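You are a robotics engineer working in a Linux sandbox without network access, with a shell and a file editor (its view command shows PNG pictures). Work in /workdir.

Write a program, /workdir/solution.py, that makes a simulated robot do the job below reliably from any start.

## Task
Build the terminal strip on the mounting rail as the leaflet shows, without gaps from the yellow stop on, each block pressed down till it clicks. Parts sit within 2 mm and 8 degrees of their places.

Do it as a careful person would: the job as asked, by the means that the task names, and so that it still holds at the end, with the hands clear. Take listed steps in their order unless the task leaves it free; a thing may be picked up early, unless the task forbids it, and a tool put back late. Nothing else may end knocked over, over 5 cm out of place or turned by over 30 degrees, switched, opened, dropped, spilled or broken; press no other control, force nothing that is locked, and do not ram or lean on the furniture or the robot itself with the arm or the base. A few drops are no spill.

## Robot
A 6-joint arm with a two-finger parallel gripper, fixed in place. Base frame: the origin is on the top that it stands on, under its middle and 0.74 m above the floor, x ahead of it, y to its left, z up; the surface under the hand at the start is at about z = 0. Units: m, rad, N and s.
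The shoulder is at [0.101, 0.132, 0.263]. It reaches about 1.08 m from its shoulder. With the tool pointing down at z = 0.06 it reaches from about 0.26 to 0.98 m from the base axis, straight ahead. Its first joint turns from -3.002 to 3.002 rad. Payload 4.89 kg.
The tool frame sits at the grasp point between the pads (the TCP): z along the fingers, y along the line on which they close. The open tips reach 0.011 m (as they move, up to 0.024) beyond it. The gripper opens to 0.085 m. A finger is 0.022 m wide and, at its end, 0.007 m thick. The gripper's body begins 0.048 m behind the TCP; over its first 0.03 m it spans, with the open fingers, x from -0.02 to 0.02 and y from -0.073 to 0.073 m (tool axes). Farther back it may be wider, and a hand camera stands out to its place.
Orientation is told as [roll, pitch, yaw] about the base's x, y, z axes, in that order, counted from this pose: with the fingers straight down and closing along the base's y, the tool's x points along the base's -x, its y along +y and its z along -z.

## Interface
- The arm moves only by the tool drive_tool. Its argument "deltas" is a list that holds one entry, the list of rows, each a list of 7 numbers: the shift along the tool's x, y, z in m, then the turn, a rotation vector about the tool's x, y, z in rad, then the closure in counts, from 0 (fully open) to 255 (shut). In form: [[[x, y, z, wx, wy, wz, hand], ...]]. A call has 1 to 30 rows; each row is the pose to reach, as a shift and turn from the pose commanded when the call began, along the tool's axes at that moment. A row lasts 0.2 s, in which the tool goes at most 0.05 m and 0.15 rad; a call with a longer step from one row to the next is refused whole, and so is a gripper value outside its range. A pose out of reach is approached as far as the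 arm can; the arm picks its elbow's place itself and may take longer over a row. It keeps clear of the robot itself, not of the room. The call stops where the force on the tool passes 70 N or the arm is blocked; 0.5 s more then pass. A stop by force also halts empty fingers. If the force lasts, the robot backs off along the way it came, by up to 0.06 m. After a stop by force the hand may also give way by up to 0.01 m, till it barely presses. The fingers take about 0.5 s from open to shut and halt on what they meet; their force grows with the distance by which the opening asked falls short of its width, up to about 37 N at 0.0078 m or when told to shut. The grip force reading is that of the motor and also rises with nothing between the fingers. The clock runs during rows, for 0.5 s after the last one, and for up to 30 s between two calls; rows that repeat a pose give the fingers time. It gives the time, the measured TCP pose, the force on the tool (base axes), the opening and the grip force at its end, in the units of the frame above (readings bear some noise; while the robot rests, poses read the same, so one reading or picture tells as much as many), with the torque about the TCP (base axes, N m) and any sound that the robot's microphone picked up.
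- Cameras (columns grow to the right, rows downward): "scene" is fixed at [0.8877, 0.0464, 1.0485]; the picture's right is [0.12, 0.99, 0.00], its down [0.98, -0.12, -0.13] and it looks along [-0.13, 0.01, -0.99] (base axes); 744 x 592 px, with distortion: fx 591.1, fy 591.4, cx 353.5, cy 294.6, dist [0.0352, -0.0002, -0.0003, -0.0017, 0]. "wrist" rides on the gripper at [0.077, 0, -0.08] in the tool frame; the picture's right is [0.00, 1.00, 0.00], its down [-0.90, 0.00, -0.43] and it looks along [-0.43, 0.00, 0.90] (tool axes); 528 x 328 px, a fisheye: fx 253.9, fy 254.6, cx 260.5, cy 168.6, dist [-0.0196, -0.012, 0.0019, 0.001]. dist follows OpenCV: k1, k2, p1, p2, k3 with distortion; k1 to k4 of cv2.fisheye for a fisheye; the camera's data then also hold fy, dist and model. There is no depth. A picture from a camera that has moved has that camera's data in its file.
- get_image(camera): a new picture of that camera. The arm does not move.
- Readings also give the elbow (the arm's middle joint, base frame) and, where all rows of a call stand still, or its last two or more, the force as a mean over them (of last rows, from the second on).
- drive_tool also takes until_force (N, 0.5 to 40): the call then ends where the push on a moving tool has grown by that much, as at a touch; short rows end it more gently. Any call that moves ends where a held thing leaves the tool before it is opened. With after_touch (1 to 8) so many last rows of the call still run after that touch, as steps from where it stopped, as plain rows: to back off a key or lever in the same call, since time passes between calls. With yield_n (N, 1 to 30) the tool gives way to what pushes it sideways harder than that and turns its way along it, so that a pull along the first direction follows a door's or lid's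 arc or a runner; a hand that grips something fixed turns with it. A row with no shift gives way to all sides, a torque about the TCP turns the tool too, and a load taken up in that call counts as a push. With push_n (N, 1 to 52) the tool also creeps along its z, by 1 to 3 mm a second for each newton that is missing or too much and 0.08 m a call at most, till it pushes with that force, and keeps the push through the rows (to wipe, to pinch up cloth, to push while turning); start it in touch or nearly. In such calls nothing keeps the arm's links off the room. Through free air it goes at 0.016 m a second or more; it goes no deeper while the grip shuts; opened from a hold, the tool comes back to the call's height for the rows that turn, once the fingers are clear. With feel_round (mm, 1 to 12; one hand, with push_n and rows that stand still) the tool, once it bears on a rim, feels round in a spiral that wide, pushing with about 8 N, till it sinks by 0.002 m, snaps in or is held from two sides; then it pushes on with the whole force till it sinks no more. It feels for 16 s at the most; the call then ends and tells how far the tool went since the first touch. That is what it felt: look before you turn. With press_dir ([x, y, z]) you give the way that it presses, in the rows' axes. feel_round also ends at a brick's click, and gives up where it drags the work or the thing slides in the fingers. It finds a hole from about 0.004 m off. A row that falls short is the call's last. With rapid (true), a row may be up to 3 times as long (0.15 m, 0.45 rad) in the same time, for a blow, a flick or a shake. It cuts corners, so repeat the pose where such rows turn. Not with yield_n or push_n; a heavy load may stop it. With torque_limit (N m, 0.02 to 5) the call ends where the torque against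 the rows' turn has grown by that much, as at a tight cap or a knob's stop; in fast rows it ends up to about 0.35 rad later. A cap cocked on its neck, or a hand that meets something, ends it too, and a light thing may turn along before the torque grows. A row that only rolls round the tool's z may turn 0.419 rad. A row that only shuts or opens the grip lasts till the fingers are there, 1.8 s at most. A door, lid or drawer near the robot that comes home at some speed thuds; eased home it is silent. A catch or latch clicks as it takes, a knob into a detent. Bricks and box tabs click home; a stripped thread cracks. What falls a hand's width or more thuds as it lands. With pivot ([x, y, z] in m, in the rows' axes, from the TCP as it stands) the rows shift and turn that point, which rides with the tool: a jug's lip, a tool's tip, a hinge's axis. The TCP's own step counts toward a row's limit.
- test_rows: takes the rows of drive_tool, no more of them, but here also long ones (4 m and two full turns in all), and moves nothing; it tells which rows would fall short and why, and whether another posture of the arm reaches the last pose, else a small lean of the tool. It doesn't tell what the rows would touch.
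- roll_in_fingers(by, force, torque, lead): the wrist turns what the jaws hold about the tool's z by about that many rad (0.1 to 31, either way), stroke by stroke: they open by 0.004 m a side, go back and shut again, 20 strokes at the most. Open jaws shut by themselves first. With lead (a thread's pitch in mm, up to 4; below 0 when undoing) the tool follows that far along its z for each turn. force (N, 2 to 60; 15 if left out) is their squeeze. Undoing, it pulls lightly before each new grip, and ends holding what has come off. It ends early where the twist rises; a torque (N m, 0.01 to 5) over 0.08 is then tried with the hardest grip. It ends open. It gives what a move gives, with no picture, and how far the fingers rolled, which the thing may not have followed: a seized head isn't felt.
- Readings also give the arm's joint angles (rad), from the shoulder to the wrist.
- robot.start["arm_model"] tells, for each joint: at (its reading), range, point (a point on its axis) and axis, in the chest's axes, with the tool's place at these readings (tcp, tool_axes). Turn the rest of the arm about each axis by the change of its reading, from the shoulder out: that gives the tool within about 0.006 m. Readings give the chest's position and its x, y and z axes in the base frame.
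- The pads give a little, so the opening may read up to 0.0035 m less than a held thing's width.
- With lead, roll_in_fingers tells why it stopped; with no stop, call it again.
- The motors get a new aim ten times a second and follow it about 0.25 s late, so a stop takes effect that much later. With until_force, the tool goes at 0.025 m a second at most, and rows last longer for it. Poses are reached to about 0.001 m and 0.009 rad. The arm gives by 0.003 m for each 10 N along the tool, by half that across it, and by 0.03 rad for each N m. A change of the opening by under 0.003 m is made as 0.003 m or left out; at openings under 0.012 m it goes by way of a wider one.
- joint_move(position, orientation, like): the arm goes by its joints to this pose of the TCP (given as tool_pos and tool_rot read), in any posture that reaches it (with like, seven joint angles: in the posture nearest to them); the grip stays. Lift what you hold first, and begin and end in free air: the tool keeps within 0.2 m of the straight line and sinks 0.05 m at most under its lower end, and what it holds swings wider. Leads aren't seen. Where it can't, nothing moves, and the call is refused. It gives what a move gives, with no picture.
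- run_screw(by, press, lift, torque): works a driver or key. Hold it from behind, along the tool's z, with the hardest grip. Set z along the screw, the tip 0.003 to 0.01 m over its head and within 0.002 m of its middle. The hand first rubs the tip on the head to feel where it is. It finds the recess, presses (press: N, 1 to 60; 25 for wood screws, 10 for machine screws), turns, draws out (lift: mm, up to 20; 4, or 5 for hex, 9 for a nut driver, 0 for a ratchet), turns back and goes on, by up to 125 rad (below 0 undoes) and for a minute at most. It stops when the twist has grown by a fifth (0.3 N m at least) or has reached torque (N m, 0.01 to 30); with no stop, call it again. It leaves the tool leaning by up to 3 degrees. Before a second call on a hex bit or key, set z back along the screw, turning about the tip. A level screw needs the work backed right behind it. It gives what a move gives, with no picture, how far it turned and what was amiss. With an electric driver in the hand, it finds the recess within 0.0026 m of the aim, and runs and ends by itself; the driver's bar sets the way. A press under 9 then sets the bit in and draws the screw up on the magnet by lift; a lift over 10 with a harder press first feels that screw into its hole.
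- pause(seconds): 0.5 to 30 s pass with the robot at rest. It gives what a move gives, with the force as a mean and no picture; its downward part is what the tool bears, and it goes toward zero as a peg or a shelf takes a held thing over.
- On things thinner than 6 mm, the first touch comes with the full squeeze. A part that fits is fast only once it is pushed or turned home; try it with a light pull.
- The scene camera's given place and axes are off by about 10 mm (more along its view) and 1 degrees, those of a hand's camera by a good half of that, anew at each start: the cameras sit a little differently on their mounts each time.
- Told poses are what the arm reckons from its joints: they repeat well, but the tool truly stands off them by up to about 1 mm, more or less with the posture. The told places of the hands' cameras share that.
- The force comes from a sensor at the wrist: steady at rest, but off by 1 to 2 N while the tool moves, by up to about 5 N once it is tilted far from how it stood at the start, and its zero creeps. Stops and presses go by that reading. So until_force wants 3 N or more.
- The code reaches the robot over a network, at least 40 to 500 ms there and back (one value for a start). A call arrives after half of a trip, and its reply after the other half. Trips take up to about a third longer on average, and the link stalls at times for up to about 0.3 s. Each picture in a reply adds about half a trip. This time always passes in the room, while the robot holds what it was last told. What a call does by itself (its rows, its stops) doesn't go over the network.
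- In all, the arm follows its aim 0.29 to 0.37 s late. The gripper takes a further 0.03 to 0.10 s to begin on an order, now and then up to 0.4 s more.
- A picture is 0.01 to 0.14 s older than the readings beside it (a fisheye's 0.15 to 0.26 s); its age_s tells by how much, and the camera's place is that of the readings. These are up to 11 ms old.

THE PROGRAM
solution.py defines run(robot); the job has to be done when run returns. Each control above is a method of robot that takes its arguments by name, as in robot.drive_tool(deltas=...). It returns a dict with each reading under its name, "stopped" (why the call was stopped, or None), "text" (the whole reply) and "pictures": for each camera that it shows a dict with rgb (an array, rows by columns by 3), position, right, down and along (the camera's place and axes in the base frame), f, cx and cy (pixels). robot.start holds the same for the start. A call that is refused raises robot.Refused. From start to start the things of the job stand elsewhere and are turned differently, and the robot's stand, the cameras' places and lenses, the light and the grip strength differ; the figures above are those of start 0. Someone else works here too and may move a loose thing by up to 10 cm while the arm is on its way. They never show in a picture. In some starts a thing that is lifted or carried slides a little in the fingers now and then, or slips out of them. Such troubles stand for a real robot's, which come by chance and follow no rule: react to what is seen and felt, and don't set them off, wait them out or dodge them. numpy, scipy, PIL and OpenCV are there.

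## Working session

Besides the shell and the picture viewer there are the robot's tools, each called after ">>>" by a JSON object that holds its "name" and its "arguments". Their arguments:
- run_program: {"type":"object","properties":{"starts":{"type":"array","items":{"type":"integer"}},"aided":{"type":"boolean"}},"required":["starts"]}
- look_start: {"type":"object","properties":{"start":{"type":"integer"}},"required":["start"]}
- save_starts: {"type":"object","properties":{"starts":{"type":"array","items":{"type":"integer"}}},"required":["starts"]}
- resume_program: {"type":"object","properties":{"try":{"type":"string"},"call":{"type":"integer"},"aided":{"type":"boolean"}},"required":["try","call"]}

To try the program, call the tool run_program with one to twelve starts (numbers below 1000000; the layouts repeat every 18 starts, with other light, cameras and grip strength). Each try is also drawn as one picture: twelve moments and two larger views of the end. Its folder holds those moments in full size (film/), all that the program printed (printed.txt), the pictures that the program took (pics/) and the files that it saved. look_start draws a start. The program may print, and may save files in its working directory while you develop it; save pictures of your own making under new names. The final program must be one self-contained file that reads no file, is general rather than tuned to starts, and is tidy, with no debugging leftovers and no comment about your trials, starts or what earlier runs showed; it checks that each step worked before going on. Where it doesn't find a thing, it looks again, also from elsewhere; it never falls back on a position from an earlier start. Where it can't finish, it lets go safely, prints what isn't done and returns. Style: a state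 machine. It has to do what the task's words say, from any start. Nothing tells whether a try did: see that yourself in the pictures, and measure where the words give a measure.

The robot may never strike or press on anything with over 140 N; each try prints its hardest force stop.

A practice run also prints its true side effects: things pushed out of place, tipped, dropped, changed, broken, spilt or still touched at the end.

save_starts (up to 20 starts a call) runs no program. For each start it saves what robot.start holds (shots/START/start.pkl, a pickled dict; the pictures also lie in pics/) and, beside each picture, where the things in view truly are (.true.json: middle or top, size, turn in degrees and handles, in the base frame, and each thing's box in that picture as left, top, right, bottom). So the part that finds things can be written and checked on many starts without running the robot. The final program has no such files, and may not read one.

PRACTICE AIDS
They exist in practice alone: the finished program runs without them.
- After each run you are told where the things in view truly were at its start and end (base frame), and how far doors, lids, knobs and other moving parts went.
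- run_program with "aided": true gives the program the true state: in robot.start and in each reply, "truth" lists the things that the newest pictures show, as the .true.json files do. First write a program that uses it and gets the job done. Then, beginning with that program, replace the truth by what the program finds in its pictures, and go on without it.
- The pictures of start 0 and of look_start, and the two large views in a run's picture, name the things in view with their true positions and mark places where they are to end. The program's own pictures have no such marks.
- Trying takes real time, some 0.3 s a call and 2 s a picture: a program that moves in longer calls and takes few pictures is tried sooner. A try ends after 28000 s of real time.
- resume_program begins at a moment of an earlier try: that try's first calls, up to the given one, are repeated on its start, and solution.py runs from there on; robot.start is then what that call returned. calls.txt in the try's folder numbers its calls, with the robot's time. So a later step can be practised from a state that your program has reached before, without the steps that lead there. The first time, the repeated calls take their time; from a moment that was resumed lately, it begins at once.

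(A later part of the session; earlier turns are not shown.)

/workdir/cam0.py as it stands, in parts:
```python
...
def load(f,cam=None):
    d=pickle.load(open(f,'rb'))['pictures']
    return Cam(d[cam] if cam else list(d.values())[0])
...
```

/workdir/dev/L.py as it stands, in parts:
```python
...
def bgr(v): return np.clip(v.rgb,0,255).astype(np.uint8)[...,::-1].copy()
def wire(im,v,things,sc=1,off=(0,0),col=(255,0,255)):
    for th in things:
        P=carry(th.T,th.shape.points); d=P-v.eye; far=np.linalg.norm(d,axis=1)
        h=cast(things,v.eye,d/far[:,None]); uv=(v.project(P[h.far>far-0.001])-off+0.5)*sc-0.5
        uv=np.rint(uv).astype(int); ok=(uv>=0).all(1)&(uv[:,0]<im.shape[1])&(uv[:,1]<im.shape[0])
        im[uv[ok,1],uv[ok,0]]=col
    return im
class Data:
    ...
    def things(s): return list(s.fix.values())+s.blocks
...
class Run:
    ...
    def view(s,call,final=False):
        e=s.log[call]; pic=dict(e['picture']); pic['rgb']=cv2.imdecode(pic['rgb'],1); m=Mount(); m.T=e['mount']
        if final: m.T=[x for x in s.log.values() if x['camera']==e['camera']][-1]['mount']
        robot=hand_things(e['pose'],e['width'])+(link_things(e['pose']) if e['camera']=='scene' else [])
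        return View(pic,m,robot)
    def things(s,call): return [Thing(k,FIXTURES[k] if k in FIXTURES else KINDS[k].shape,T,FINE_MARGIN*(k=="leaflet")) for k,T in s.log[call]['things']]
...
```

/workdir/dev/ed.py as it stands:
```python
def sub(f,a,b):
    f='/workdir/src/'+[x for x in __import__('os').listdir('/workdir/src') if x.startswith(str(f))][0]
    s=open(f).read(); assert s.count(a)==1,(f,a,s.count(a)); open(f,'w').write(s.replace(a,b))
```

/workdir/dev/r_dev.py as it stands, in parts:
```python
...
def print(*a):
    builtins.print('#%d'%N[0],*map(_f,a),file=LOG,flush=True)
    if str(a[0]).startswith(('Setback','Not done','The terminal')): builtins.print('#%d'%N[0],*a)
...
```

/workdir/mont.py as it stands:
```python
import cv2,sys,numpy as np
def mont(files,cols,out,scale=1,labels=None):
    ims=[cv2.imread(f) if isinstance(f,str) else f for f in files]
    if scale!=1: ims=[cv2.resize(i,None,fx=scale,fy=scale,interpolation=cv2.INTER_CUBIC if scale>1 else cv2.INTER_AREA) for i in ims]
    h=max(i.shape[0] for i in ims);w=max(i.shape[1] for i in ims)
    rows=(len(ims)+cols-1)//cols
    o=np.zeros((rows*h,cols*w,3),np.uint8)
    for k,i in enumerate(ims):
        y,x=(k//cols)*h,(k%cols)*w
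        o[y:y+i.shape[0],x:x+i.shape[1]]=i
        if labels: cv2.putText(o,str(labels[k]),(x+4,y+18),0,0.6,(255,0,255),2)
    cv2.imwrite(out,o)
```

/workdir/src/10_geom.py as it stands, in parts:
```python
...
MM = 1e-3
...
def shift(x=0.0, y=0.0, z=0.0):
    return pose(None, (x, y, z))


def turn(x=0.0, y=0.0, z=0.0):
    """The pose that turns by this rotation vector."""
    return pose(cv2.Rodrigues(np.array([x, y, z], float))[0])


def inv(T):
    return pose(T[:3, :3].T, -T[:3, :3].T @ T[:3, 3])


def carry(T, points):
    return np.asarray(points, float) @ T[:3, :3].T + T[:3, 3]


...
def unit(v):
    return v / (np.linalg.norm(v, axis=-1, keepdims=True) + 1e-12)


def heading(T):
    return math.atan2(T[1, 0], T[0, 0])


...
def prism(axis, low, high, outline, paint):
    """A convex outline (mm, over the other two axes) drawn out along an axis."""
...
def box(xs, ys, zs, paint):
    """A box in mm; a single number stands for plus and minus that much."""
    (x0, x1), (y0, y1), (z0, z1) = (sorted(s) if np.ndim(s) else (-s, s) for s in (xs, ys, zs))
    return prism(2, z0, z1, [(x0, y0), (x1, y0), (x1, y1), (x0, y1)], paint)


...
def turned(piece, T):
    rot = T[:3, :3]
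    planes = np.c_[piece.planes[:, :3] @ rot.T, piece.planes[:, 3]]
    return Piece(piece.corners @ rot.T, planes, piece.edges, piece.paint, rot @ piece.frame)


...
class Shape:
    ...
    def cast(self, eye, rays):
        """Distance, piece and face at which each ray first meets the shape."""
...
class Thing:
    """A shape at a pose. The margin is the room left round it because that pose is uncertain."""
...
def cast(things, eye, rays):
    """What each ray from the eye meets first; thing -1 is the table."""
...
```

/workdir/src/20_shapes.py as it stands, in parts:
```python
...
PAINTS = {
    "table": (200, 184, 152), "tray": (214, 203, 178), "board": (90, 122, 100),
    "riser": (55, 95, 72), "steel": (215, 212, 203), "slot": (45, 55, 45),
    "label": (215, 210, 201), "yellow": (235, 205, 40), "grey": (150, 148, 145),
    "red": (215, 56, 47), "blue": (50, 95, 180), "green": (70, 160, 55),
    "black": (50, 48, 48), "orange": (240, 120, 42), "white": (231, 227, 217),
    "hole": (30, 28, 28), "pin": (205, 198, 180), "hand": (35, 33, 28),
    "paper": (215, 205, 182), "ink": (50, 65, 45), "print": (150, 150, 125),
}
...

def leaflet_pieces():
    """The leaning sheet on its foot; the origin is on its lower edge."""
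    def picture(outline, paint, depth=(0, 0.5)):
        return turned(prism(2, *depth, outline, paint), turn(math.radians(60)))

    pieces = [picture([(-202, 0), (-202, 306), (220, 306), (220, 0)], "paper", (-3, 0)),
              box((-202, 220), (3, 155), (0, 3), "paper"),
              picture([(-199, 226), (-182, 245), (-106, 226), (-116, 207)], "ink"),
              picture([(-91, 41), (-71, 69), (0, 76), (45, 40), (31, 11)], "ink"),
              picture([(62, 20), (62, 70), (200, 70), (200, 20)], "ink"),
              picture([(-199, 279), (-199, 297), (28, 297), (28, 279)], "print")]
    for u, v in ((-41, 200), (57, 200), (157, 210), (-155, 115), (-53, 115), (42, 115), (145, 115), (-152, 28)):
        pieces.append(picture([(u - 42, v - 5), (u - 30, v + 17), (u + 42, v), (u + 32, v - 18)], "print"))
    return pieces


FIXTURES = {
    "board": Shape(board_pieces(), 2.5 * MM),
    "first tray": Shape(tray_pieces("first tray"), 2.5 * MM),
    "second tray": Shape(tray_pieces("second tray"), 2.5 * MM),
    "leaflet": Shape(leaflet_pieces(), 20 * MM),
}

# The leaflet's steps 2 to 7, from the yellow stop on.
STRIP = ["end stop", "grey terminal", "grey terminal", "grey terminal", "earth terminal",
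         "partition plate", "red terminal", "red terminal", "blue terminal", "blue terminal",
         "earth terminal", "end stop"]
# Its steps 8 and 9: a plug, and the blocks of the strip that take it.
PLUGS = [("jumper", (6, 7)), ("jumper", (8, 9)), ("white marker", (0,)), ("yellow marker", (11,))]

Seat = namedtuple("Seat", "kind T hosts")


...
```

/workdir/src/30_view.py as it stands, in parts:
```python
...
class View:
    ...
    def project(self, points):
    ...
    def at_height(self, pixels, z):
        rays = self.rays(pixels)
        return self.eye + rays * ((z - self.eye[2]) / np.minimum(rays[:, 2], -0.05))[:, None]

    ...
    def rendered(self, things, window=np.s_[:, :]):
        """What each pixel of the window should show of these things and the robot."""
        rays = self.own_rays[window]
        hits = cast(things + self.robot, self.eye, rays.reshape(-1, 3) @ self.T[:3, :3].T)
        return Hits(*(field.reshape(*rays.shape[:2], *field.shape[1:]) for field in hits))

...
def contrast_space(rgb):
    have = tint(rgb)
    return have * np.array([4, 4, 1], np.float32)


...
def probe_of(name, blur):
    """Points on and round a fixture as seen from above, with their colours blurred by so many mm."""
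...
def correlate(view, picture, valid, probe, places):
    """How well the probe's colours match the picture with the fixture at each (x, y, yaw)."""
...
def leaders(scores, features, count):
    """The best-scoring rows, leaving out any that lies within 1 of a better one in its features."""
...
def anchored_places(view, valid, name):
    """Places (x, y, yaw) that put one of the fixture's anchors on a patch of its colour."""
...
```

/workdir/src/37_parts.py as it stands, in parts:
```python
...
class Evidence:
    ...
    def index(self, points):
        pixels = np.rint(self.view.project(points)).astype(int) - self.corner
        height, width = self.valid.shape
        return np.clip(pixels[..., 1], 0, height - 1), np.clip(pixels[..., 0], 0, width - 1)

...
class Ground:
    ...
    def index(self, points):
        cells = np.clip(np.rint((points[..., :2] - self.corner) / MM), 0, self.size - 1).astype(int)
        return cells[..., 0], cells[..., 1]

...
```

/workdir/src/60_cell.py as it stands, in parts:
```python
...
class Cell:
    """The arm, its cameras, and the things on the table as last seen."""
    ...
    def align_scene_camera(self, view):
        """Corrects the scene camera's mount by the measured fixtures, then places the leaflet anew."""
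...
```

```bash
cd /workdir && awk '{n=substr($1,2)+0} (n<=66)' runs/032_start113/log.txt | grep -v "^#[0-9]* *$" | grep -v -E "^ |^Trace|^Setback|^[a-z]" | cut -c1-220; python - <<'EOF'
exec(open('dev/L.py').read())
r=Run('032_start113')
for c in sorted(r.log)[:22]:
    e=r.log[c]; L=[T for k,T in e['things'] if k=='leaflet']
    print(c,e['camera'],e['pose'][:3,3], (L[0][:3,3], round(math.degrees(heading(L[0])))) if L else None)
v=r.view(29); im=wire(bgr(v),v,[t for t in r.things(29) if t.kind in FIXTURES])
v0=r.view(3); im0=wire(bgr(v0),v0,[t for t in r.things(5) if t.kind in FIXTURES])
cv2.imwrite('v/a.png',np.hstack([im0,im]))
EOF
```

```text
#0 STATE sight
#2    reply 4 ["out of reach, approached as far as the arm can: row 7 (row 7: the arm would meet the robot's body; short by 0.007 m and 0.052 rad)"] F [-0.1, -0.4, 0.1] w 0.0853
#3 sight first tray 0.69
#3 sight second tray 0.76
#3 sight board 0.83
#3 sight leaflet 0.61
#3 STATE measure
#5 measure board 0.74 0.85
#5   board [ 0.401 -0.549 -0.   ] 1.56 [ 0.     0.001 -0.001] 0.653
#7 measure board 0.66 0.88
#7   board [ 0.41  -0.552 -0.   ] 1.56 [ 0.002 -0.002 -0.004] 0.685
#9 measure board 0.69 0.9
#9   board [ 0.41  -0.552 -0.   ] 1.57 [ 0.001 -0.002 -0.005] 0.687
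#11 measure board 0.54 0.81
#11   board [ 0.41  -0.551 -0.002] 1.57 [ 0.002 -0.002 -0.003] 0.645
#13 measure board 0.57 0.88
#13   board [ 0.41  -0.551 -0.   ] 1.57 [ 0.001  0.    -0.004] 0.646
#15 measure board 0.81 0.94
#15   board [ 0.41  -0.551  0.   ] 1.57 [ 0.001  0.    -0.004] 0.667
#17 measure board 0.62 0.8
#17   board [ 0.41  -0.551  0.   ] 1.57 [ 0.001  0.    -0.004] 0.645
#19 measure first tray 0.72 0.8
#21 measure first tray 0.71 0.81
#23 measure second tray 0.65 0.8
#25 measure second tray 0.76 0.78
#25 measure board 0.83 0.97
#25 measure first tray 0.7 0.91
#25 measure second tray 0.76 0.93
#25 scene [ 0.008  0.009 -0.014] 0.836
#25 hint red 0.586 [ 0.036 -0.62   0.008]
#26    reply 69.1 ['stopped in row 24: the force on the tool passed its limit at 86 N (the readings are from after the stop); the commanded pose is now the measured one'] F [0.9, 1.9, 6.3] w 0.0845
#26 Setback: the move was stopped: stopped in row 24: the force on the tool passed its limit at 86 N (the readings are from after the stop); the commanded pose is now the measured one
#26 STATE recover
#27 STATE choose
#27 STATE search
#28    reply 72.1 ["out of reach, approached as far as the arm can: row 6 (row 6: the arm would meet the robot's body; short by 0.028 m and 0.087 rad)"] F [-0.3, -0.3, 0.1] w 0.0853
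#29 hint red 0.587 [ 0.036 -0.62   0.008]
#30    reply 74.9 ['stopped in row 6: the force on the tool passed its limit at 70 N (the readings are from after the stop); the commanded pose is now the measured one'] F [-0.1, 2.4, 4.0] w 0.0853
#30 Setback: the move was stopped: stopped in row 6: the force on the tool passed its limit at 70 N (the readings are from after the stop); the commanded pose is now the measured one
#30 STATE recover
#31 STATE choose
#31 STATE search
#33 hint red 0.583 [ 0.044 -0.599  0.008]
#34    reply 84.8 ['stopped in row 16: the force on the tool passed its limit at 123 N (the readings are from after the stop); the commanded pose is now the measured one'] F [1.3, 1.7, 4.8] w 0.0848
#34 Setback: the move was stopped: stopped in row 16: the force on the tool passed its limit at 123 N (the readings are from after the stop); the commanded pose is now the measured one
#34 STATE recover
#35 STATE choose
#35 STATE search
#36    reply 88.3 ["out of reach, approached as far as the arm can: row 4 (row 4: the arm would meet the robot's body; short by 0.008 m and 0.017 rad)"] F [0.0, -0.3, 0.6] w 0.0853
#37 hint yellow 0.525 [ 0.426 -0.336  0.024]
#39 glimpse yellow marker [ 0.422 -0.338  0.014] 0.000353 0.881 0.813 []
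#41 examined yellow marker [ 0.422 -0.338  0.014] [0.    0.001 1.   ] 0.000752 0.869 0.786
#41 hint red 0.521 [ 0.336 -0.451  0.009]
#43 glimpse jumper [ 0.337 -0.452  0.014] 0.000146 0.783 0.716 []
#45 examined jumper [ 0.337 -0.451  0.014] [-0.  0.  1.] 0.000305 0.743 0.709
#45 hint red 0.503 [ 0.056 -0.476  0.008]
#47 glimpse jumper [ 0.025 -0.46   0.013] 5.21e-05 0.545 0.465 []
#48    reply 114 ["out of reach, approached as far as the arm can: row 10 (row 10: the arm would meet the robot's body; short by 0.005 m and 0.14 rad)"] F [2.1, -0.3, 1.9] w 0.0853
#49 examined jumper [ 0.026 -0.459  0.03 ] [0.982 0.143 0.122] 3.02e-05 0.351 0.29
#49 hint red 0.495 [ 0.274 -0.814  0.008]
#51 glimpse jumper [ 0.276 -0.813  0.014] 0.000187 0.787 0.765 []
#53 examined jumper [ 0.276 -0.813  0.014] [ 0. -0.  1.] 0.0004 0.786 0.775
#53 hint white 0.436 [ 0.283 -0.574  0.013]
#55 glimpse white marker [ 0.29  -0.575  0.015] 0.000216 0.804 0.713 []
#57 examined white marker [ 0.29  -0.575  0.014] [-0.  0.  1.] 0.000423 0.81 0.592
#57 STATE choose
#57 STATE inspect
#59 inspect end stop [-0.293  0.025 -0.004] 0.0128 0.000619 0.759 0.783
#59 STATE pick
#59 plan end stop 28 [ 0.1   0.   54.65] 0.00143 0.00623 1.44 [ 0.41  -0.609  0.022] 1
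#62 gripped 28 [-0.04 -1.14  1.13]
#64 STATE bring
#66    INHAND end stop [1.  0.8 0.6] tilt 1 1
#66 held end stop [-0.001 -0.    -0.357] 0.893 0.708 0.68
#66 STATE click_in
3 scene [ 0.03 -0.45  0.38] None
5 wrist [ 0.45 -0.55  0.21] (array([ 0.06, -0.21,  0.  ]), 172)
7 wrist [ 0.41 -0.62  0.12] (array([ 0.06, -0.21,  0.  ]), 172)
9 wrist [ 0.42 -0.5   0.12] (array([ 0.06, -0.21,  0.  ]), 172)
11 wrist [ 0.44 -0.49  0.11] (array([ 0.06, -0.21,  0.  ]), 172)
13 wrist [ 0.41 -0.48  0.12] (array([ 0.06, -0.21,  0.  ]), 172)
15 wrist [ 0.41 -0.65  0.11] (array([ 0.06, -0.21,  0.  ]), 172)
17 wrist [ 0.38 -0.61  0.11] (array([ 0.06, -0.21,  0.  ]), 172)
19 wrist [ 0.5  -0.8   0.17] (array([ 0.06, -0.21,  0.  ]), 172)
21 wrist [ 0.47 -0.8   0.17] (array([ 0.06, -0.21,  0.  ]), 172)
23 wrist [ 0.38 -0.25  0.17] (array([ 0.06, -0.21,  0.  ]), 172)
25 wrist [ 0.33 -0.27  0.17] (array([ 0.06, -0.21,  0.  ]), 172)
29 scene [ 0.02 -0.45  0.34] (array([ 0.04, -0.18,  0.  ]), 173)
33 scene [ 0.25 -0.26  0.38] (array([ 0.04, -0.18,  0.  ]), 173)
37 scene [-0.04 -0.51  0.24] (array([ 0.04, -0.18,  0.  ]), 173)
39 wrist [ 0.44 -0.34  0.1 ] (array([ 0.04, -0.18,  0.  ]), 173)
41 wrist [ 0.43 -0.32  0.09] (array([ 0.04, -0.18,  0.  ]), 173)
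43 wrist [ 0.33 -0.47  0.08] (array([ 0.04, -0.18,  0.  ]), 173)
45 wrist [ 0.35 -0.45  0.09] (array([ 0.04, -0.18,  0.  ]), 173)
47 wrist [ 0.07 -0.49  0.08] (array([ 0.04, -0.18,  0.  ]), 173)
49 wrist [ 0.03 -0.48  0.08] (array([ 0.04, -0.18,  0.  ]), 173)
51 wrist [ 0.27 -0.81  0.08] (array([ 0.04, -0.18,  0.  ]), 173)
```

View /workdir/v/a.png

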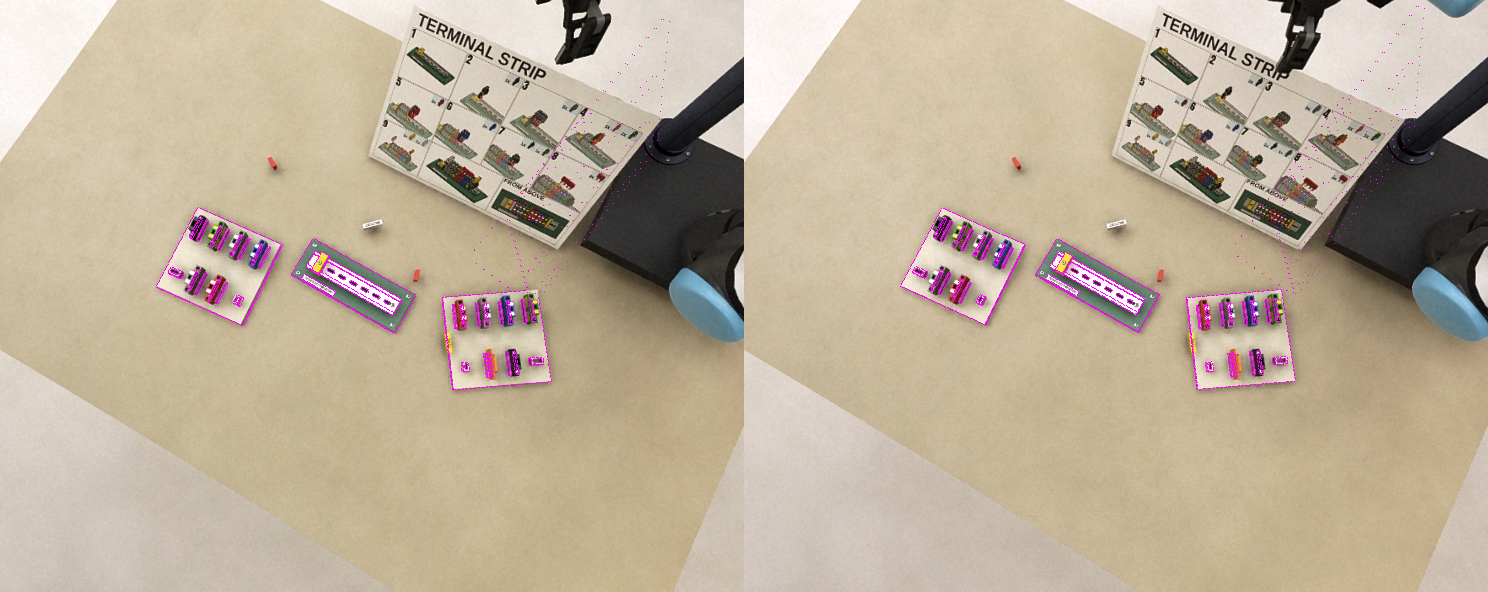

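```bash
cd /workdir && ls dev; ls shots | wc -l; cat > dev/t_leaf.py <<'EOF'
exec(open('dev/L.py').read())
for d in sorted(glob.glob('runs/0[23]*')):
    if not os.path.exists(d+'/views.pkl'): continue
    try: r=Run(os.path.basename(d))
    except Exception as e: continue
    if not r.log: continue
    th=dict((k,T) for k,T in r.log[max(r.log)]['things'])
    if 'leaflet' not in th or 'board' not in th or d[5:8] not in ('029','030','032','025','024','026'): continue
    rel=inv(th['board'])@th['leaflet']
    sc=[l.split()[-1] for l in open(d+'/log.txt') if 'sight leaflet' in l]
    s=int(d.split('start')[1].split('_')[0])
    print(d[5:],s%18,rel[:2,3].round(3),round(math.degrees(heading(rel))),sc, th['board'][:2,3], round(math.degrees(heading(th['board']))))
EOF
python dev/t_leaf.py
```

```text
L.py
board.pkl
board2.pkl
board3.pkl
coarse.pkl
ed.py
geom_old.py
lg.sh
m_board.py
m_board2.py
m_small.py
m_tray.py
meas.py
r_args.py
r_dev.py
r_drop.py
r_jump.py
r_leaf.py
r_pinch.py
r_resume.py
r_slip.py
r_stop.py
r_survey.py
t.py
t2.py
t_close.py
t_cmp.py
t_cmp2.py
t_cmp3.py
t_col.py
t_col2.py
t_conv.py
t_ev.py
t_exam.py
t_fix.py
t_flat.py
t_glimpse.py
t_held.py
t_hint.py
t_leaf.py
t_noway.py
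t_part.py
t_plan.py
t_rest.py
t_white.py
tidy1.py
tray.pkl
unused.py
36
024_start6 6 [-0.01  0.27] 3 [] [ 0.66 -0.18] -45
025_start10 10 [-0.07  0.24] 6 ['0.71'] [ 0.55 -0.41] 0
025_start11 11 [0.09 0.25] -2 ['0.7'] [0.56 0.36] -135
025_start14 14 [0.01 0.25] 8 ['0.64'] [0.56 0.36] -135
025_start15 15 [0.04 0.23] -1 ['0.73'] [0.52 0.4 ] -135
025_start5 5 [0.1  0.26] 2 ['0.7'] [ 0.41 -0.55] 90
029_start54 0 [0.15 0.25] 15 ['0.74'] [0.68 0.1 ] 45
029_start55 1 [0.02 0.21] -14 ['0.68'] [0.52 0.4 ] -135
029_start56 2 [0.08 0.27] 1 ['0.7'] [ 0.5  -0.34] 180
029_start57 3 [-0.07  0.18] 7 ['0.7'] [0.52 0.4 ] -135
029_start58 4 [0.06 0.18] -10 ['0.75'] [0.56 0.36] -135
029_start59 5 [0.1  0.26] 2 ['0.73'] [ 0.41 -0.55] 90
029_start60 6 [-0.01  0.27] 4 ['0.73'] [ 0.67 -0.18] -45
029_start61 7 [0.12 0.21] 2 ['0.67'] [ 0.55 -0.41] 0
029_start62 8 [0.1  0.22] -2 ['0.6'] [0.56 0.36] -135
030_start63 9 [-0.08  0.29] 2 ['0.71'] [0.56 0.36] -135
030_start64 10 [-0.07  0.23] 8 ['0.69'] [ 0.55 -0.41] 0
030_start65 11 [0.09 0.25] -2 ['0.67'] [0.56 0.36] -135
030_start66 12 [0.11 0.23] 4 ['0.71'] [ 0.65 -0.31] 0
030_start67 13 [0.12 0.25] 1 ['0.73'] [ 0.5  -0.34] 180
030_start68 14 [0.02 0.25] 8 ['0.74'] [0.56 0.36] -135
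030_start69 15 [0.04 0.23] -1 ['0.67'] [0.52 0.4 ] -135
030_start70 16 [-0.08  0.26] -5 ['0.74'] [0.56 0.36] -135
030_start71 17 [-0.13  0.27] 9 ['0.73'] [ 0.67 -0.18] -45
032_start113 5 [0.38 0.37] 82 ['0.61'] [ 0.41 -0.55] 90
```

```bash
cd /workdir && cat > dev/t_leaf2.py <<'EOF'
exec(open('dev/L.py').read())
us,vs=np.meshgrid(np.arange(-232,250,1.0),np.arange(336,-30,-1.0))
P=carry(turn(math.radians(60)),np.stack([us,vs,0*us],-1).reshape(-1,3)*MM)
ims=[]
for d in sorted(glob.glob('runs/029*')+glob.glob('runs/030*')):
    r=Run(os.path.basename(d)); v=r.view(min(r.log),final=True)
    T=dict(r.log[max(r.log)]['things'])['leaflet']
    uv=v.project(carry(T,P)).reshape(*us.shape,2).astype(np.float32)
    ims.append(cv2.remap(bgr(v),uv,None,cv2.INTER_CUBIC))
med=np.median(ims,axis=0).astype(np.uint8)
small=[cv2.resize(i,None,fx=.5,fy=.5,interpolation=cv2.INTER_AREA) for i in ims]
grid=np.vstack([np.hstack(small[k:k+6]) for k in (0,6,12)])
sh=FIXTURES['leaflet']; n=turn(math.radians(60))[:3,2]
eye=sh.middle+30*n; h=cast([Thing('leaflet',sh,np.eye(4))],eye,unit(P-eye))
mod=h.colour.reshape(*us.shape,3)[...,::-1].astype(np.uint8)
top=np.hstack([med,mod,(med//2+mod//2)]); top=cv2.resize(top,(grid.shape[1],top.shape[0]))
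cv2.imwrite('v/a.png',np.vstack([top,grid]))
EOF
python dev/t_leaf2.py
```

```text
(no output)
```

View /workdir/v/a.png

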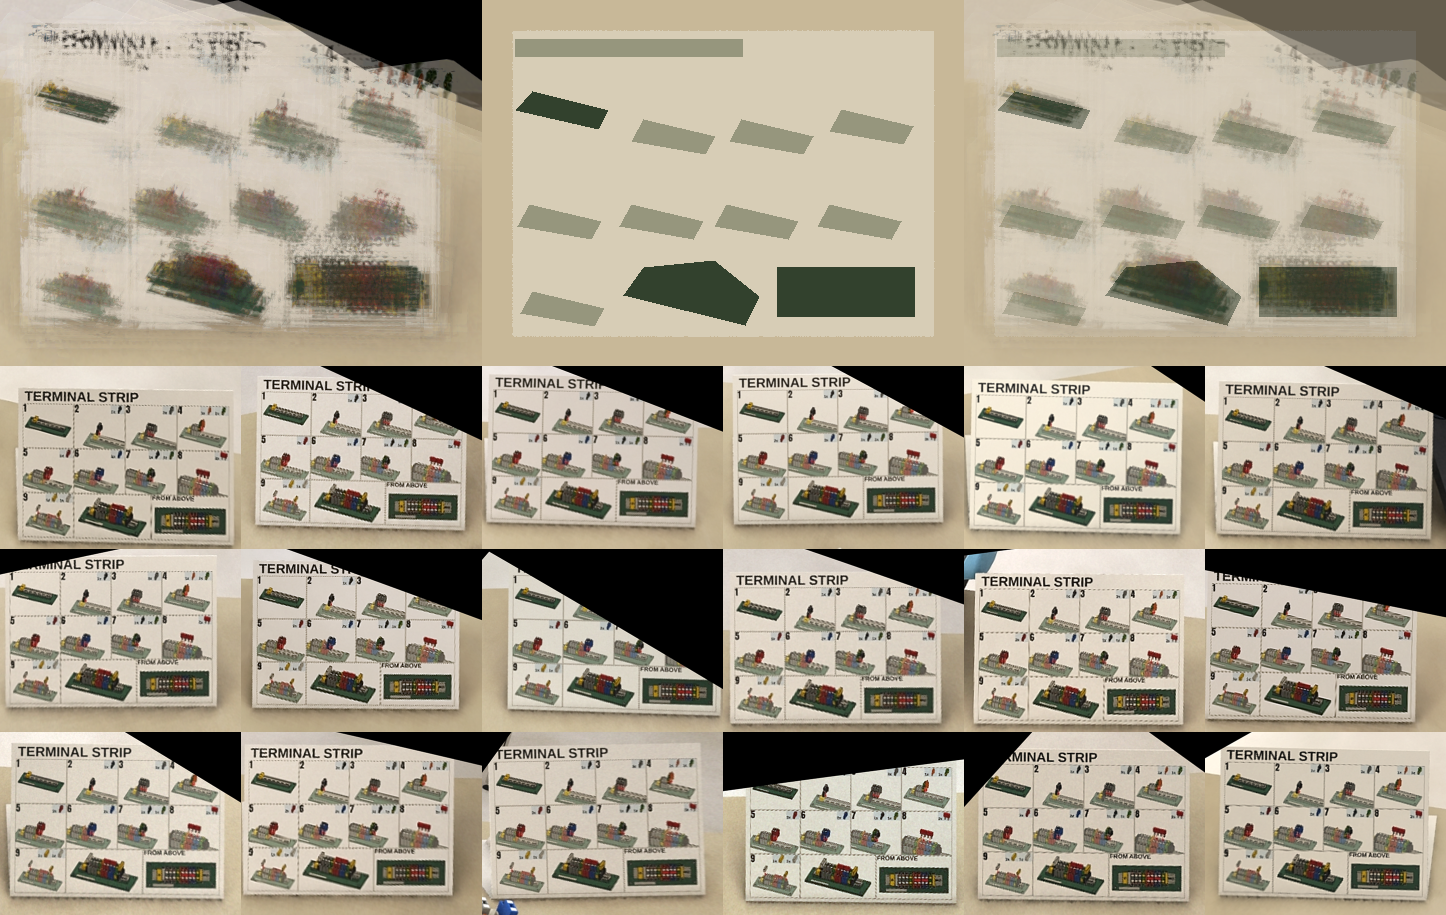

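```bash
cd /workdir && cat > dev/t_leaf3.py <<'EOF'
exec(open('dev/L.py').read())
def climb(view,valid,places):
    random=np.random.default_rng(0); pixel=view.eye[2]/view.K[0,0]
    for blur, keep, spread in ((7, 30, 10), (5, 16, 6), (4, 10, 4), (3, 8, 3), (2, 8, 2), (1.5, 8, 1), (1.5, 8, 0)):
        picture = contrast_space(cv2.GaussianBlur(view.rgb, (0, 0), max(0.6, blur * MM / pixel)))
        scores = correlate(view, picture, valid, probe_of('leaflet', blur), places)
        features = np.c_[places[:, :2] / 0.04, np.cos(places[:, 2]) / 0.2, np.sin(places[:, 2]) / 0.2]
        k=leaders(scores, features, keep); best = places[k]; sc=scores[k]
        jitter = random.normal(size=(60, len(best), 3)) * spread * np.array([MM, MM, 0.007])
        places = np.vstack([best, (best + jitter).reshape(-1, 3)])
    return best,sc
for d in sorted(glob.glob('runs/029*')+glob.glob('runs/030*')+glob.glob('runs/032*')):
    r=Run(os.path.basename(d)); c=min(r.log); v=r.view(c)
    th=[t for t in r.things(sorted(r.log)[1]) if t.kind!='leaflet']; B=[t.T for t in th if t.kind=='board'][0]
    valid=v.valid&(v.rendered(th).thing<0)
    t0=time.time()
    g=np.random.default_rng(0).uniform(-1,1,(8000,3))*[0.25,0.14,0.5]
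    pl=np.c_[carry(B,np.c_[g[:,0],g[:,1]+0.24,0*g[:,0]])[:,:2],g[:,2]+heading(B)]
    b,sc=climb(v,valid,pl); t1=time.time()-t0
    b2,sc2=climb(v,valid,anchored_places(v,valid,'leaflet'))
    rel=inv(B)@shift(*b[0,:2])@turn(z=b[0,2])
    far=np.linalg.norm(b2[:,:2]-b[0,:2],axis=1)>0.03
    print(d[5:],rel[:2,3].round(2),round(math.degrees(heading(rel))),sc[:3],'anchored',sc2[~far][:1],sc2[far][:1],round(t1,1))
EOF
python dev/t_leaf3.py
```

```text
029_start54 [0.15 0.25] 15 [0.73 0.58 0.52] anchored [0.74] [0.59] 1.1
029_start55 [0.02 0.21] -13 [0.68 0.52 0.45] anchored [0.68] [0.54] 0.9
029_start56 [0.08 0.28] 1 [0.7  0.53 0.46] anchored [0.7] [0.64] 0.8
029_start57 [-0.06  0.18] 7 [0.71 0.54 0.49] anchored [0.7] [0.56] 0.8
029_start58 [0.06 0.18] -10 [0.75 0.57 0.51] anchored [0.75] [0.57] 0.9
029_start59 [0.1  0.26] 1 [0.73 0.49 0.47] anchored [0.73] [0.56] 0.8
029_start60 [-0.01  0.27] 3 [0.73 0.57 0.52] anchored [0.73] [0.62] 0.8
029_start61 [0.11 0.21] 3 [0.67 0.51 0.45] anchored [0.67] [0.51] 1.0
029_start62 [0.11 0.22] -3 [0.6  0.43 0.42] anchored [0.6] [0.54] 1.0
030_start63 [-0.08  0.28] 1 [0.71 0.55 0.46] anchored [0.71] [0.56] 0.9
030_start64 [-0.07  0.22] 9 [0.7  0.54 0.48] anchored [0.67] [0.52] 0.8
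030_start65 [0.08 0.25] -3 [0.66 0.51 0.48] anchored [0.67] [0.54] 0.8
030_start66 [0.11 0.23] 3 [0.72 0.52 0.48] anchored [0.72] [0.53] 0.9
030_start67 [0.12 0.25] 2 [0.74 0.57 0.5 ] anchored [0.74] [0.57] 0.9
030_start68 [0.03 0.26] 6 [0.74 0.59 0.55] anchored [0.74] [0.58] 0.9
030_start69 [0.04 0.23] -1 [0.67 0.52 0.51] anchored [0.67] [0.52] 0.9
030_start70 [-0.08  0.26] -6 [0.73 0.52 0.47] anchored [0.73] [0.53] 0.9
030_start71 [-0.13  0.26] 8 [0.73 0.54 0.54] anchored [0.73] [0.55] 0.8
032_start113 [0.09 0.25] 3 [0.71 0.49 0.47] anchored [0.72] [0.6] 0.9
```

```bash
cd /workdir && cat > dev/t_leaf4.py <<'EOF'
exec(open('dev/L.py').read())
us,vs=np.meshgrid(np.arange(-232,250,1.0),np.arange(336,-30,-1.0))
P=carry(turn(math.radians(60)),np.stack([us,vs,0*us],-1).reshape(-1,3)*MM)
ims=[];data=[]
for d in sorted(glob.glob('runs/029*')+glob.glob('runs/030*')+glob.glob('runs/032*')):
    r=Run(os.path.basename(d)); c=min(r.log); v=r.view(c)
    th=dict(r.log[max(r.log)]['things'])
    # align the mount as the program does
    class C: pass
    cell=C(); cell.fixtures={k:Thing(k,FIXTURES[k],th[k]) for k in FIXTURES}
    if '113' in d: cell.fixtures['leaflet'].T=th['board']@shift(0.1,0.26)@turn(z=0.03)
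    Cell.align_scene_camera(cell,v); T=cell.fixtures['leaflet'].T
    data.append((d,v.mount.T,{k:t.T for k,t in cell.fixtures.items()}))
    uv=v.project(carry(T,P)).reshape(*us.shape,2).astype(np.float32)
    im=cv2.remap(v.rgb,uv,None,cv2.INTER_CUBIC); ok=cv2.remap((v.valid&(v.rendered([]).thing<0)).astype(np.float32),uv,None,cv2.INTER_NEAREST)>0
    im[~ok]=np.nan; ims.append(im)
    print(d,(inv(th['board'])@T)[:2,3].round(3),round(math.degrees(heading(inv(th['board'])@T)),1))
pickle.dump((ims,data),open('dev/leaf.pkl','wb'))
med=np.nanmedian(ims,axis=0)
cv2.imwrite('v/a.png',cv2.resize(np.clip(np.nan_to_num(med),0,255).astype(np.uint8)[...,::-1],None,fx=2,fy=2))
EOF
python dev/t_leaf4.py 2>&1 | tail -20
```

```text
runs/029_start54 [0.15 0.25] 14.8
runs/029_start55 [0.02 0.21] -14.0
runs/029_start56 [0.08 0.27] 1.3
runs/029_start57 [-0.07  0.18] 7.4
runs/029_start58 [0.06 0.18] -10.8
runs/029_start59 [0.1  0.26] 1.6
runs/029_start60 [-0.01  0.27] 3.5
runs/029_start61 [0.12 0.21] 1.9
runs/029_start62 [0.1  0.22] -2.6
runs/030_start63 [-0.08  0.29] 1.9
runs/030_start64 [-0.07  0.23] 8.6
runs/030_start65 [0.09 0.25] -2.0
runs/030_start66 [0.11 0.23] 3.7
runs/030_start67 [0.12 0.25] 1.6
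runs/030_start68 [0.02 0.25] 7.5
runs/030_start69 [0.04 0.23] -0.9
runs/030_start70 [-0.08  0.26] -5.0
runs/030_start71 [-0.13  0.27] 8.4
runs/032_start113 [0.1  0.26] 2.2
```

View /workdir/v/a.png

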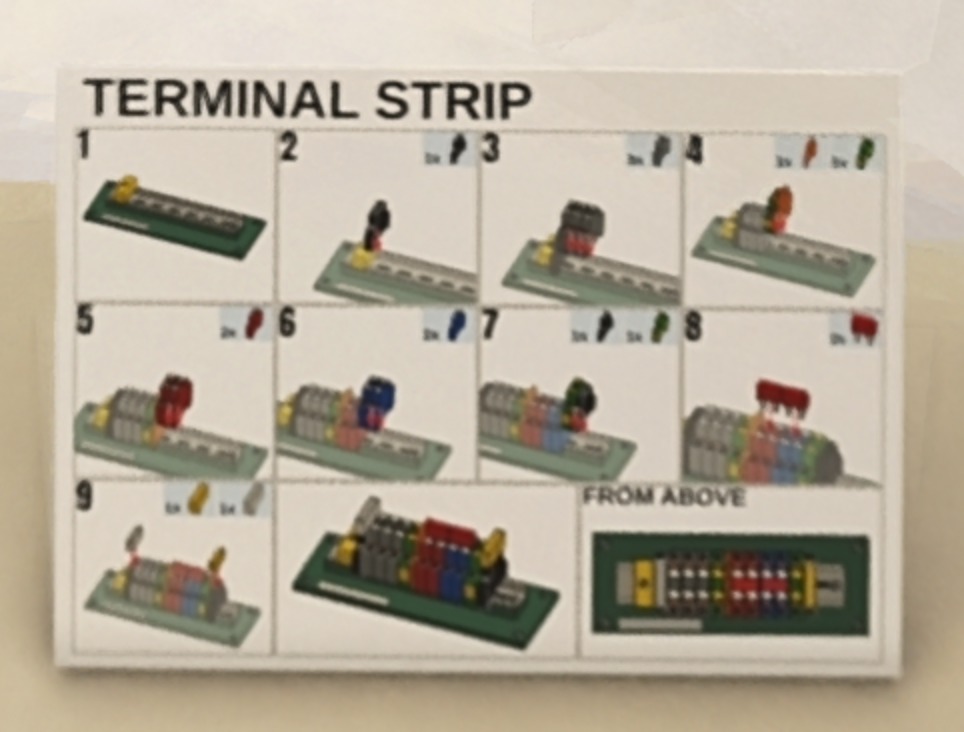

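```bash
cd /workdir && cp -r src src_031 && python - <<'EOF'
import sys; sys.path.insert(0,'dev')
from ed import sub
s=open('src/20_shapes.py').read()
a=s.index('def leaflet_pieces():'); b=s.index('FIXTURES = {')
new='''def leaflet_pieces():
    """The leaning sheet on its foot, with the pictures on it; the origin is on its lower edge."""
    def patch(outline, paint, depth=(0, 0.5)):
        return turned(prism(2, *depth, outline, paint), turn(math.radians(60)))

    def blot(u, v, half_width, half_height):
        corners = np.array([(-1, -1), (-1, 1), (1, 1), (1, -1)]) * (half_width, half_height) + (u, v)
        return patch(corners, "ink", (0, 0.8))

    pieces = [patch([(-202, 0), (-202, 306), (220, 306), (220, 0)], "paper", (-3, 0)),
              box((-202, 220), (3, 155), (0, 3), "paper"),
              patch([(-190, 228), (-175, 246), (-100, 225), (-110, 206)], "ink"),
              patch([(-86, 43), (-68, 70), (-45, 83), (18, 68), (47, 41), (33, 12)], "ink"),
              blot(133, 44, 69, 25), blot(159, 137, 13, 7)]
    pieces += [patch(outline, "print") for outline in (
        [(-190, 277), (-190, 297), (33, 297), (33, 277)],
        [(-75, 194), (-60, 213), (7, 198), (7, 186), (-40, 186)],
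        [(20, 197), (36, 217), (108, 198), (108, 186), (63, 186)],
        [(114, 208), (131, 232), (205, 208), (195, 188)],
        [(-195, 116), (-185, 140), (-99, 113), (-104, 97), (-137, 97)],
        [(-93, 116), (-85, 142), (-7, 116), (-14, 96), (-32, 96)],
        [(8, 116), (8, 144), (86, 116), (78, 97), (63, 97)],
        [(110, 97), (113, 134), (183, 116), (190, 94)],
        [(-190, 33), (-170, 57), (-125, 52), (-101, 31), (-110, 13)],
        [(60, 83), (60, 92), (141, 92), (141, 83)])]
    pieces += [blot(u, v, half_width, 13) for u, v, half_width in (
        (-44, 222, 5), (59, 220, 10), (158, 231, 6), (-145, 134, 8), (-43, 134, 8), (58, 134, 7))]
    pieces += [blot(u, v, 3.5, 7) for u in (-190, -88, -3, 13, 99, 115, 200) for v in (262, 174)]
    return pieces


'''
open('src/20_shapes.py','w').write(s[:a]+new+s[b:])
sub('20','''"ink": (50, 65, 45), "print": (150, 150, 125),''','''"ink": (62, 62, 42), "print": (130, 128, 102),''')
EOF
python - <<'EOF'
exec(open('dev/L.py').read())
ims,data=pickle.load(open('dev/leaf.pkl','rb'))
med=np.nanmedian(ims,axis=0)
us,vs=np.meshgrid(np.arange(-232,250,1.0),np.arange(336,-30,-1.0))
P=carry(turn(math.radians(60)),np.stack([us,vs,0*us],-1).reshape(-1,3)*MM)
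sh=FIXTURES['leaflet']; n=turn(math.radians(60))[:3,2]
eye=sh.middle+30*n; h=cast([Thing('leaflet',sh,np.eye(4))],eye,unit(P-eye))
mod=h.colour.reshape(*us.shape,3)
for k in ('paper','ink','print'):
    m=(mod==PAINTS[k]).all(-1); print(k,m.sum(),np.exp(np.nanmean(np.log(med[m]+20),0))-20)
print(len(sh.pieces))
EOF
python dev/t_leaf3.py
```

```text
paper 90073 [204.58 195.09 180.26]
ink 18101 [73.87 69.43 54.04]
print 20749 [127.49 121.97 104.72]
36
029_start54 [0.15 0.25] 15 [0.78 0.44 0.41] anchored [0.78] [0.45] 1.0
029_start55 [0.02 0.21] -13 [0.73 0.41 0.38] anchored [0.74] [0.43] 0.9
029_start56 [0.08 0.28] 1 [0.75 0.43 0.41] anchored [0.75] [0.5] 0.9
029_start57 [-0.06  0.18] 8 [0.73 0.41 0.41] anchored [0.74] [0.44] 0.8
029_start58 [0.06 0.18] -11 [0.78 0.44 0.39] anchored [0.78] [0.44] 0.7
029_start59 [0.1  0.26] 2 [0.76 0.46 0.41] anchored [0.76] [0.46] 0.8
029_start60 [-0.01  0.27] 4 [0.75 0.43 0.42] anchored [0.75] [0.47] 0.9
029_start61 [0.11 0.21] 3 [0.73 0.39 0.39] anchored [0.73] [0.42] 0.9
029_start62 [0.1  0.22] -3 [0.64 0.38 0.37] anchored [0.64] [0.43] 1.0
030_start63 [-0.08  0.28] 2 [0.76 0.44 0.44] anchored [0.75] [0.46] 0.8
030_start64 [-0.08  0.22] 8 [0.73 0.46 0.42] anchored [0.72] [0.45] 0.8
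030_start65 [0.09 0.25] -2 [0.71 0.43 0.4 ] anchored [0.71] [0.49] 0.9
030_start66 [0.11 0.24] 3 [0.73 0.44 0.37] anchored [0.73] [0.46] 1.0
030_start67 [0.12 0.25] 1 [0.77 0.45 0.4 ] anchored [0.77] [0.48] 0.9
030_start68 [0.02 0.26] 5 [0.77 0.52 0.46] anchored [0.77] [0.5] 0.9
030_start69 [0.03 0.23] 0 [0.73 0.46 0.45] anchored [0.73] [0.42] 0.8
030_start70 [-0.08  0.26] -5 [0.75 0.45 0.42] anchored [0.75] [0.45] 0.7
030_start71 [-0.13  0.27] 9 [0.77 0.44 0.43] anchored [0.77] [0.47] 0.9
032_start113 [0.09 0.25] 3 [0.76 0.43 0.4 ] anchored [0.76] [0.45] 0.7
```

```bash
cd /workdir && grep -h "sight " runs/02[4-9]*/log.txt runs/03*/log.txt | grep -v STATE | awk '{print $(NF-1), $NF}' | sort -k1,1 -k2,2n | awk '{if(c[$1]++<3) print}'; grep -c "out of reach" runs/02[89]*/log.txt runs/030*/log.txt | grep -v ":0"; grep -h "out of reach" runs/02[89]*/log.txt runs/030*/log.txt | cut -c1-200 | head -20; python - <<'EOF'
exec(open('dev/L.py').read())
r=Run('032_start113'); v=r.view(29)
print(v.at_height([[668,152],[583,243],[645,143],[700,150],[744,160],[680,298]],0.0))
ims=[]
for d in ['032_start113','029_start56','029_start61','029_start55','029_start60','030_start66']:
    r=Run(d); v=r.view(min(r.log)); im=bgr(v)
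    for z in np.arange(0,1.0,0.05):
        p=v.project(np.array([-0.05,-0.2,z])); cv2.circle(im,tuple(int(x) for x in p),2,(255,0,255),-1)
    ims.append(cv2.resize(im,None,fx=.66,fy=.66,interpolation=cv2.INTER_AREA))
cv2.imwrite('v/a.png',np.vstack([np.hstack(ims[:3]),np.hstack(ims[3:])]))
EOF
```

```text
board 0.54
board 0.55
board 0.65
leaflet 0.6
leaflet 0.61
leaflet 0.62
tray 0.58
tray 0.59
tray 0.61
runs/028_start36/log.txt:2
runs/028_start45/log.txt:2
runs/029_start57/log.txt:1
runs/029_start58/log.txt:1
runs/030_start63/log.txt:1
runs/030_start65/log.txt:1
runs/030_start67/log.txt:1
runs/030_start68/log.txt:1
runs/030_start70/log.txt:1
#2    reply 4 ["out of reach, approached as far as the arm can: row 7 (row 7: the arm would meet the robot's body; short by 0.016 m and 0.07 rad)"] F [0.3, 0.5, -0.2] w 0.0852
#220    reply 481 ["out of reach, approached as far as the arm can: row 18 (row 18: the arm would meet the robot's body; short by 0.04 m and 0.07 rad)"] F [1.5, 0.0, 0.4] w 0.0849
#2    reply 3.3 ["out of reach, approached as far as the arm can: row 6 (row 6: the arm would meet the robot's body; short by 0.014 m and 0.14 rad)"] F [0.4, 0.3, 0.6] w 0.0853
#680    reply 1.3e+03 ["out of reach, approached as far as the arm can: row 9 (row 9: the arm would meet the robot's body; short by 0.017 m and 0.035 rad)"] F [0.8, 0.0, -0.5] w 0.085
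#2    reply 3.9 ["out of reach, approached as far as the arm can: row 8 (row 8: the arm would meet the robot's body; short by 0.026 m and 0.105 rad)"] F [0.2, 0.1, -0.2] w 0.0851
#2    reply 3.5 ["out of reach, approached as far as the arm can: row 6 (row 6: the arm would meet the robot's body; short by 0.019 m and 0.14 rad)"] F [0.3, 0.2, 0.2] w 0.0852
#2    reply 3.8 ["out of reach, approached as far as the arm can: row 7 (row 7: the arm would meet the robot's body; short by 0.016 m and 0.052 rad)"] F [0.4, 0.3, 0.4] w 0.0851
#2    reply 4.2 ["out of reach, approached as far as the arm can: row 9 (row 9: the arm would meet the robot's body; short by 0.027 m and 0.122 rad)"] F [0.9, 0.0, -0.2] w 0.0852
#2    reply 4.5 ["out of reach, approached as far as the arm can: row 10 (row 10: the arm would meet the robot's body; short by 0.019 m and 0.105 rad)"] F [-0.2, -0.1, -0.1] w 0.0853
#2    reply 3.6 ["out of reach, approached as far as the arm can: row 6 (row 6: the arm would meet the robot's body; short by 0.013 m and 0.087 rad)"] F [0.2, 0.0, 0.1] w 0.0852
#2    reply 4 ["out of reach, approached as far as the arm can: row 8 (row 8: the arm would meet the robot's body; short by 0.01 m and 0.105 rad)"] F [0.3, -0.5, -0.4] w 0.0852
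[[-0.14 -0.13  0.  ]
 [ 0.11 -0.2   0.  ]
 [-0.13 -0.18  0.  ]
 [-0.17 -0.08  0.  ]
 [-0.19  0.    0.  ]
 [ 0.12  0.01  0.  ]]
```

View /workdir/v/a.png

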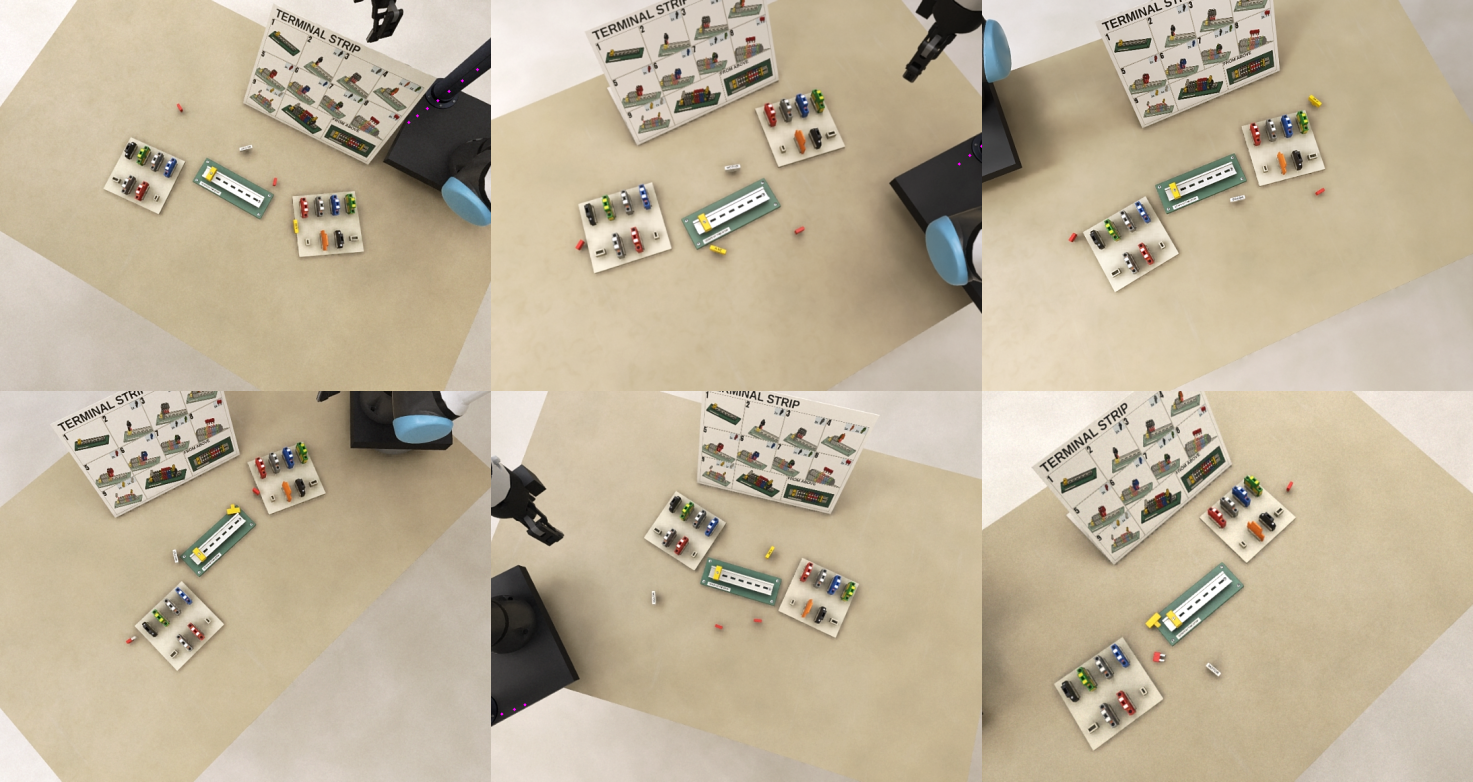

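>>> {"name": "save_starts", "arguments": {"starts": [200,201,202,203,204,205,206,207,208,209,210,211,212,213,214,215,216,217,218,219]}}

```text
shots/200: start.pkl, pics/000_scene.true.json, pics/000_wrist.true.json
shots/201: start.pkl, pics/000_scene.true.json, pics/000_wrist.true.json
shots/202: start.pkl, pics/000_scene.true.json, pics/000_wrist.true.json
shots/203: start.pkl, pics/000_scene.true.json, pics/000_wrist.true.json
shots/204: start.pkl, pics/000_scene.true.json, pics/000_wrist.true.json
shots/205: start.pkl, pics/000_scene.true.json, pics/000_wrist.true.json
shots/206: start.pkl, pics/000_scene.true.json, pics/000_wrist.true.json
shots/207: start.pkl, pics/000_scene.true.json, pics/000_wrist.true.json
shots/208: start.pkl, pics/000_scene.true.json, pics/000_wrist.true.json
shots/209: start.pkl, pics/000_scene.true.json, pics/000_wrist.true.json
shots/210: start.pkl, pics/000_scene.true.json, pics/000_wrist.true.json
shots/211: start.pkl, pics/000_scene.true.json, pics/000_wrist.true.json
shots/212: start.pkl, pics/000_scene.true.json, pics/000_wrist.true.json
shots/213: start.pkl, pics/000_scene.true.json, pics/000_wrist.true.json
shots/214: start.pkl, pics/000_scene.true.json, pics/000_wrist.true.json
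shots/215: start.pkl, pics/000_scene.true.json, pics/000_wrist.true.json
shots/216: start.pkl, pics/000_scene.true.json, pics/000_wrist.true.json
shots/217: start.pkl, pics/000_scene.true.json, pics/000_wrist.true.json
shots/218: start.pkl, pics/000_scene.true.json, pics/000_wrist.true.json
shots/219: start.pkl, pics/000_scene.true.json, pics/000_wrist.true.json
```

>>> {"name": "save_starts", "arguments": {"starts": [220,221,222,223,224,225,226,227,228,229,230,231,232,233,234,235,236,237,238,239]}}

```text
shots/220: start.pkl, pics/000_scene.true.json, pics/000_wrist.true.json
shots/221: start.pkl, pics/000_scene.true.json, pics/000_wrist.true.json
shots/222: start.pkl, pics/000_scene.true.json, pics/000_wrist.true.json
shots/223: start.pkl, pics/000_scene.true.json, pics/000_wrist.true.json
shots/224: start.pkl, pics/000_scene.true.json, pics/000_wrist.true.json
shots/225: start.pkl, pics/000_scene.true.json, pics/000_wrist.true.json
shots/226: start.pkl, pics/000_scene.true.json, pics/000_wrist.true.json
shots/227: start.pkl, pics/000_scene.true.json, pics/000_wrist.true.json
shots/228: start.pkl, pics/000_scene.true.json, pics/000_wrist.true.json
shots/229: start.pkl, pics/000_scene.true.json, pics/000_wrist.true.json
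shots/230: start.pkl, pics/000_scene.true.json, pics/000_wrist.true.json
shots/231: start.pkl, pics/000_scene.true.json, pics/000_wrist.true.json
shots/232: start.pkl, pics/000_scene.true.json, pics/000_wrist.true.json
shots/233: start.pkl, pics/000_scene.true.json, pics/000_wrist.true.json
shots/234: start.pkl, pics/000_scene.true.json, pics/000_wrist.true.json
shots/235: start.pkl, pics/000_scene.true.json, pics/000_wrist.true.json
shots/236: start.pkl, pics/000_scene.true.json, pics/000_wrist.true.json
shots/237: start.pkl, pics/000_scene.true.json, pics/000_wrist.true.json
shots/238: start.pkl, pics/000_scene.true.json, pics/000_wrist.true.json
shots/239: start.pkl, pics/000_scene.true.json, pics/000_wrist.true.json
```

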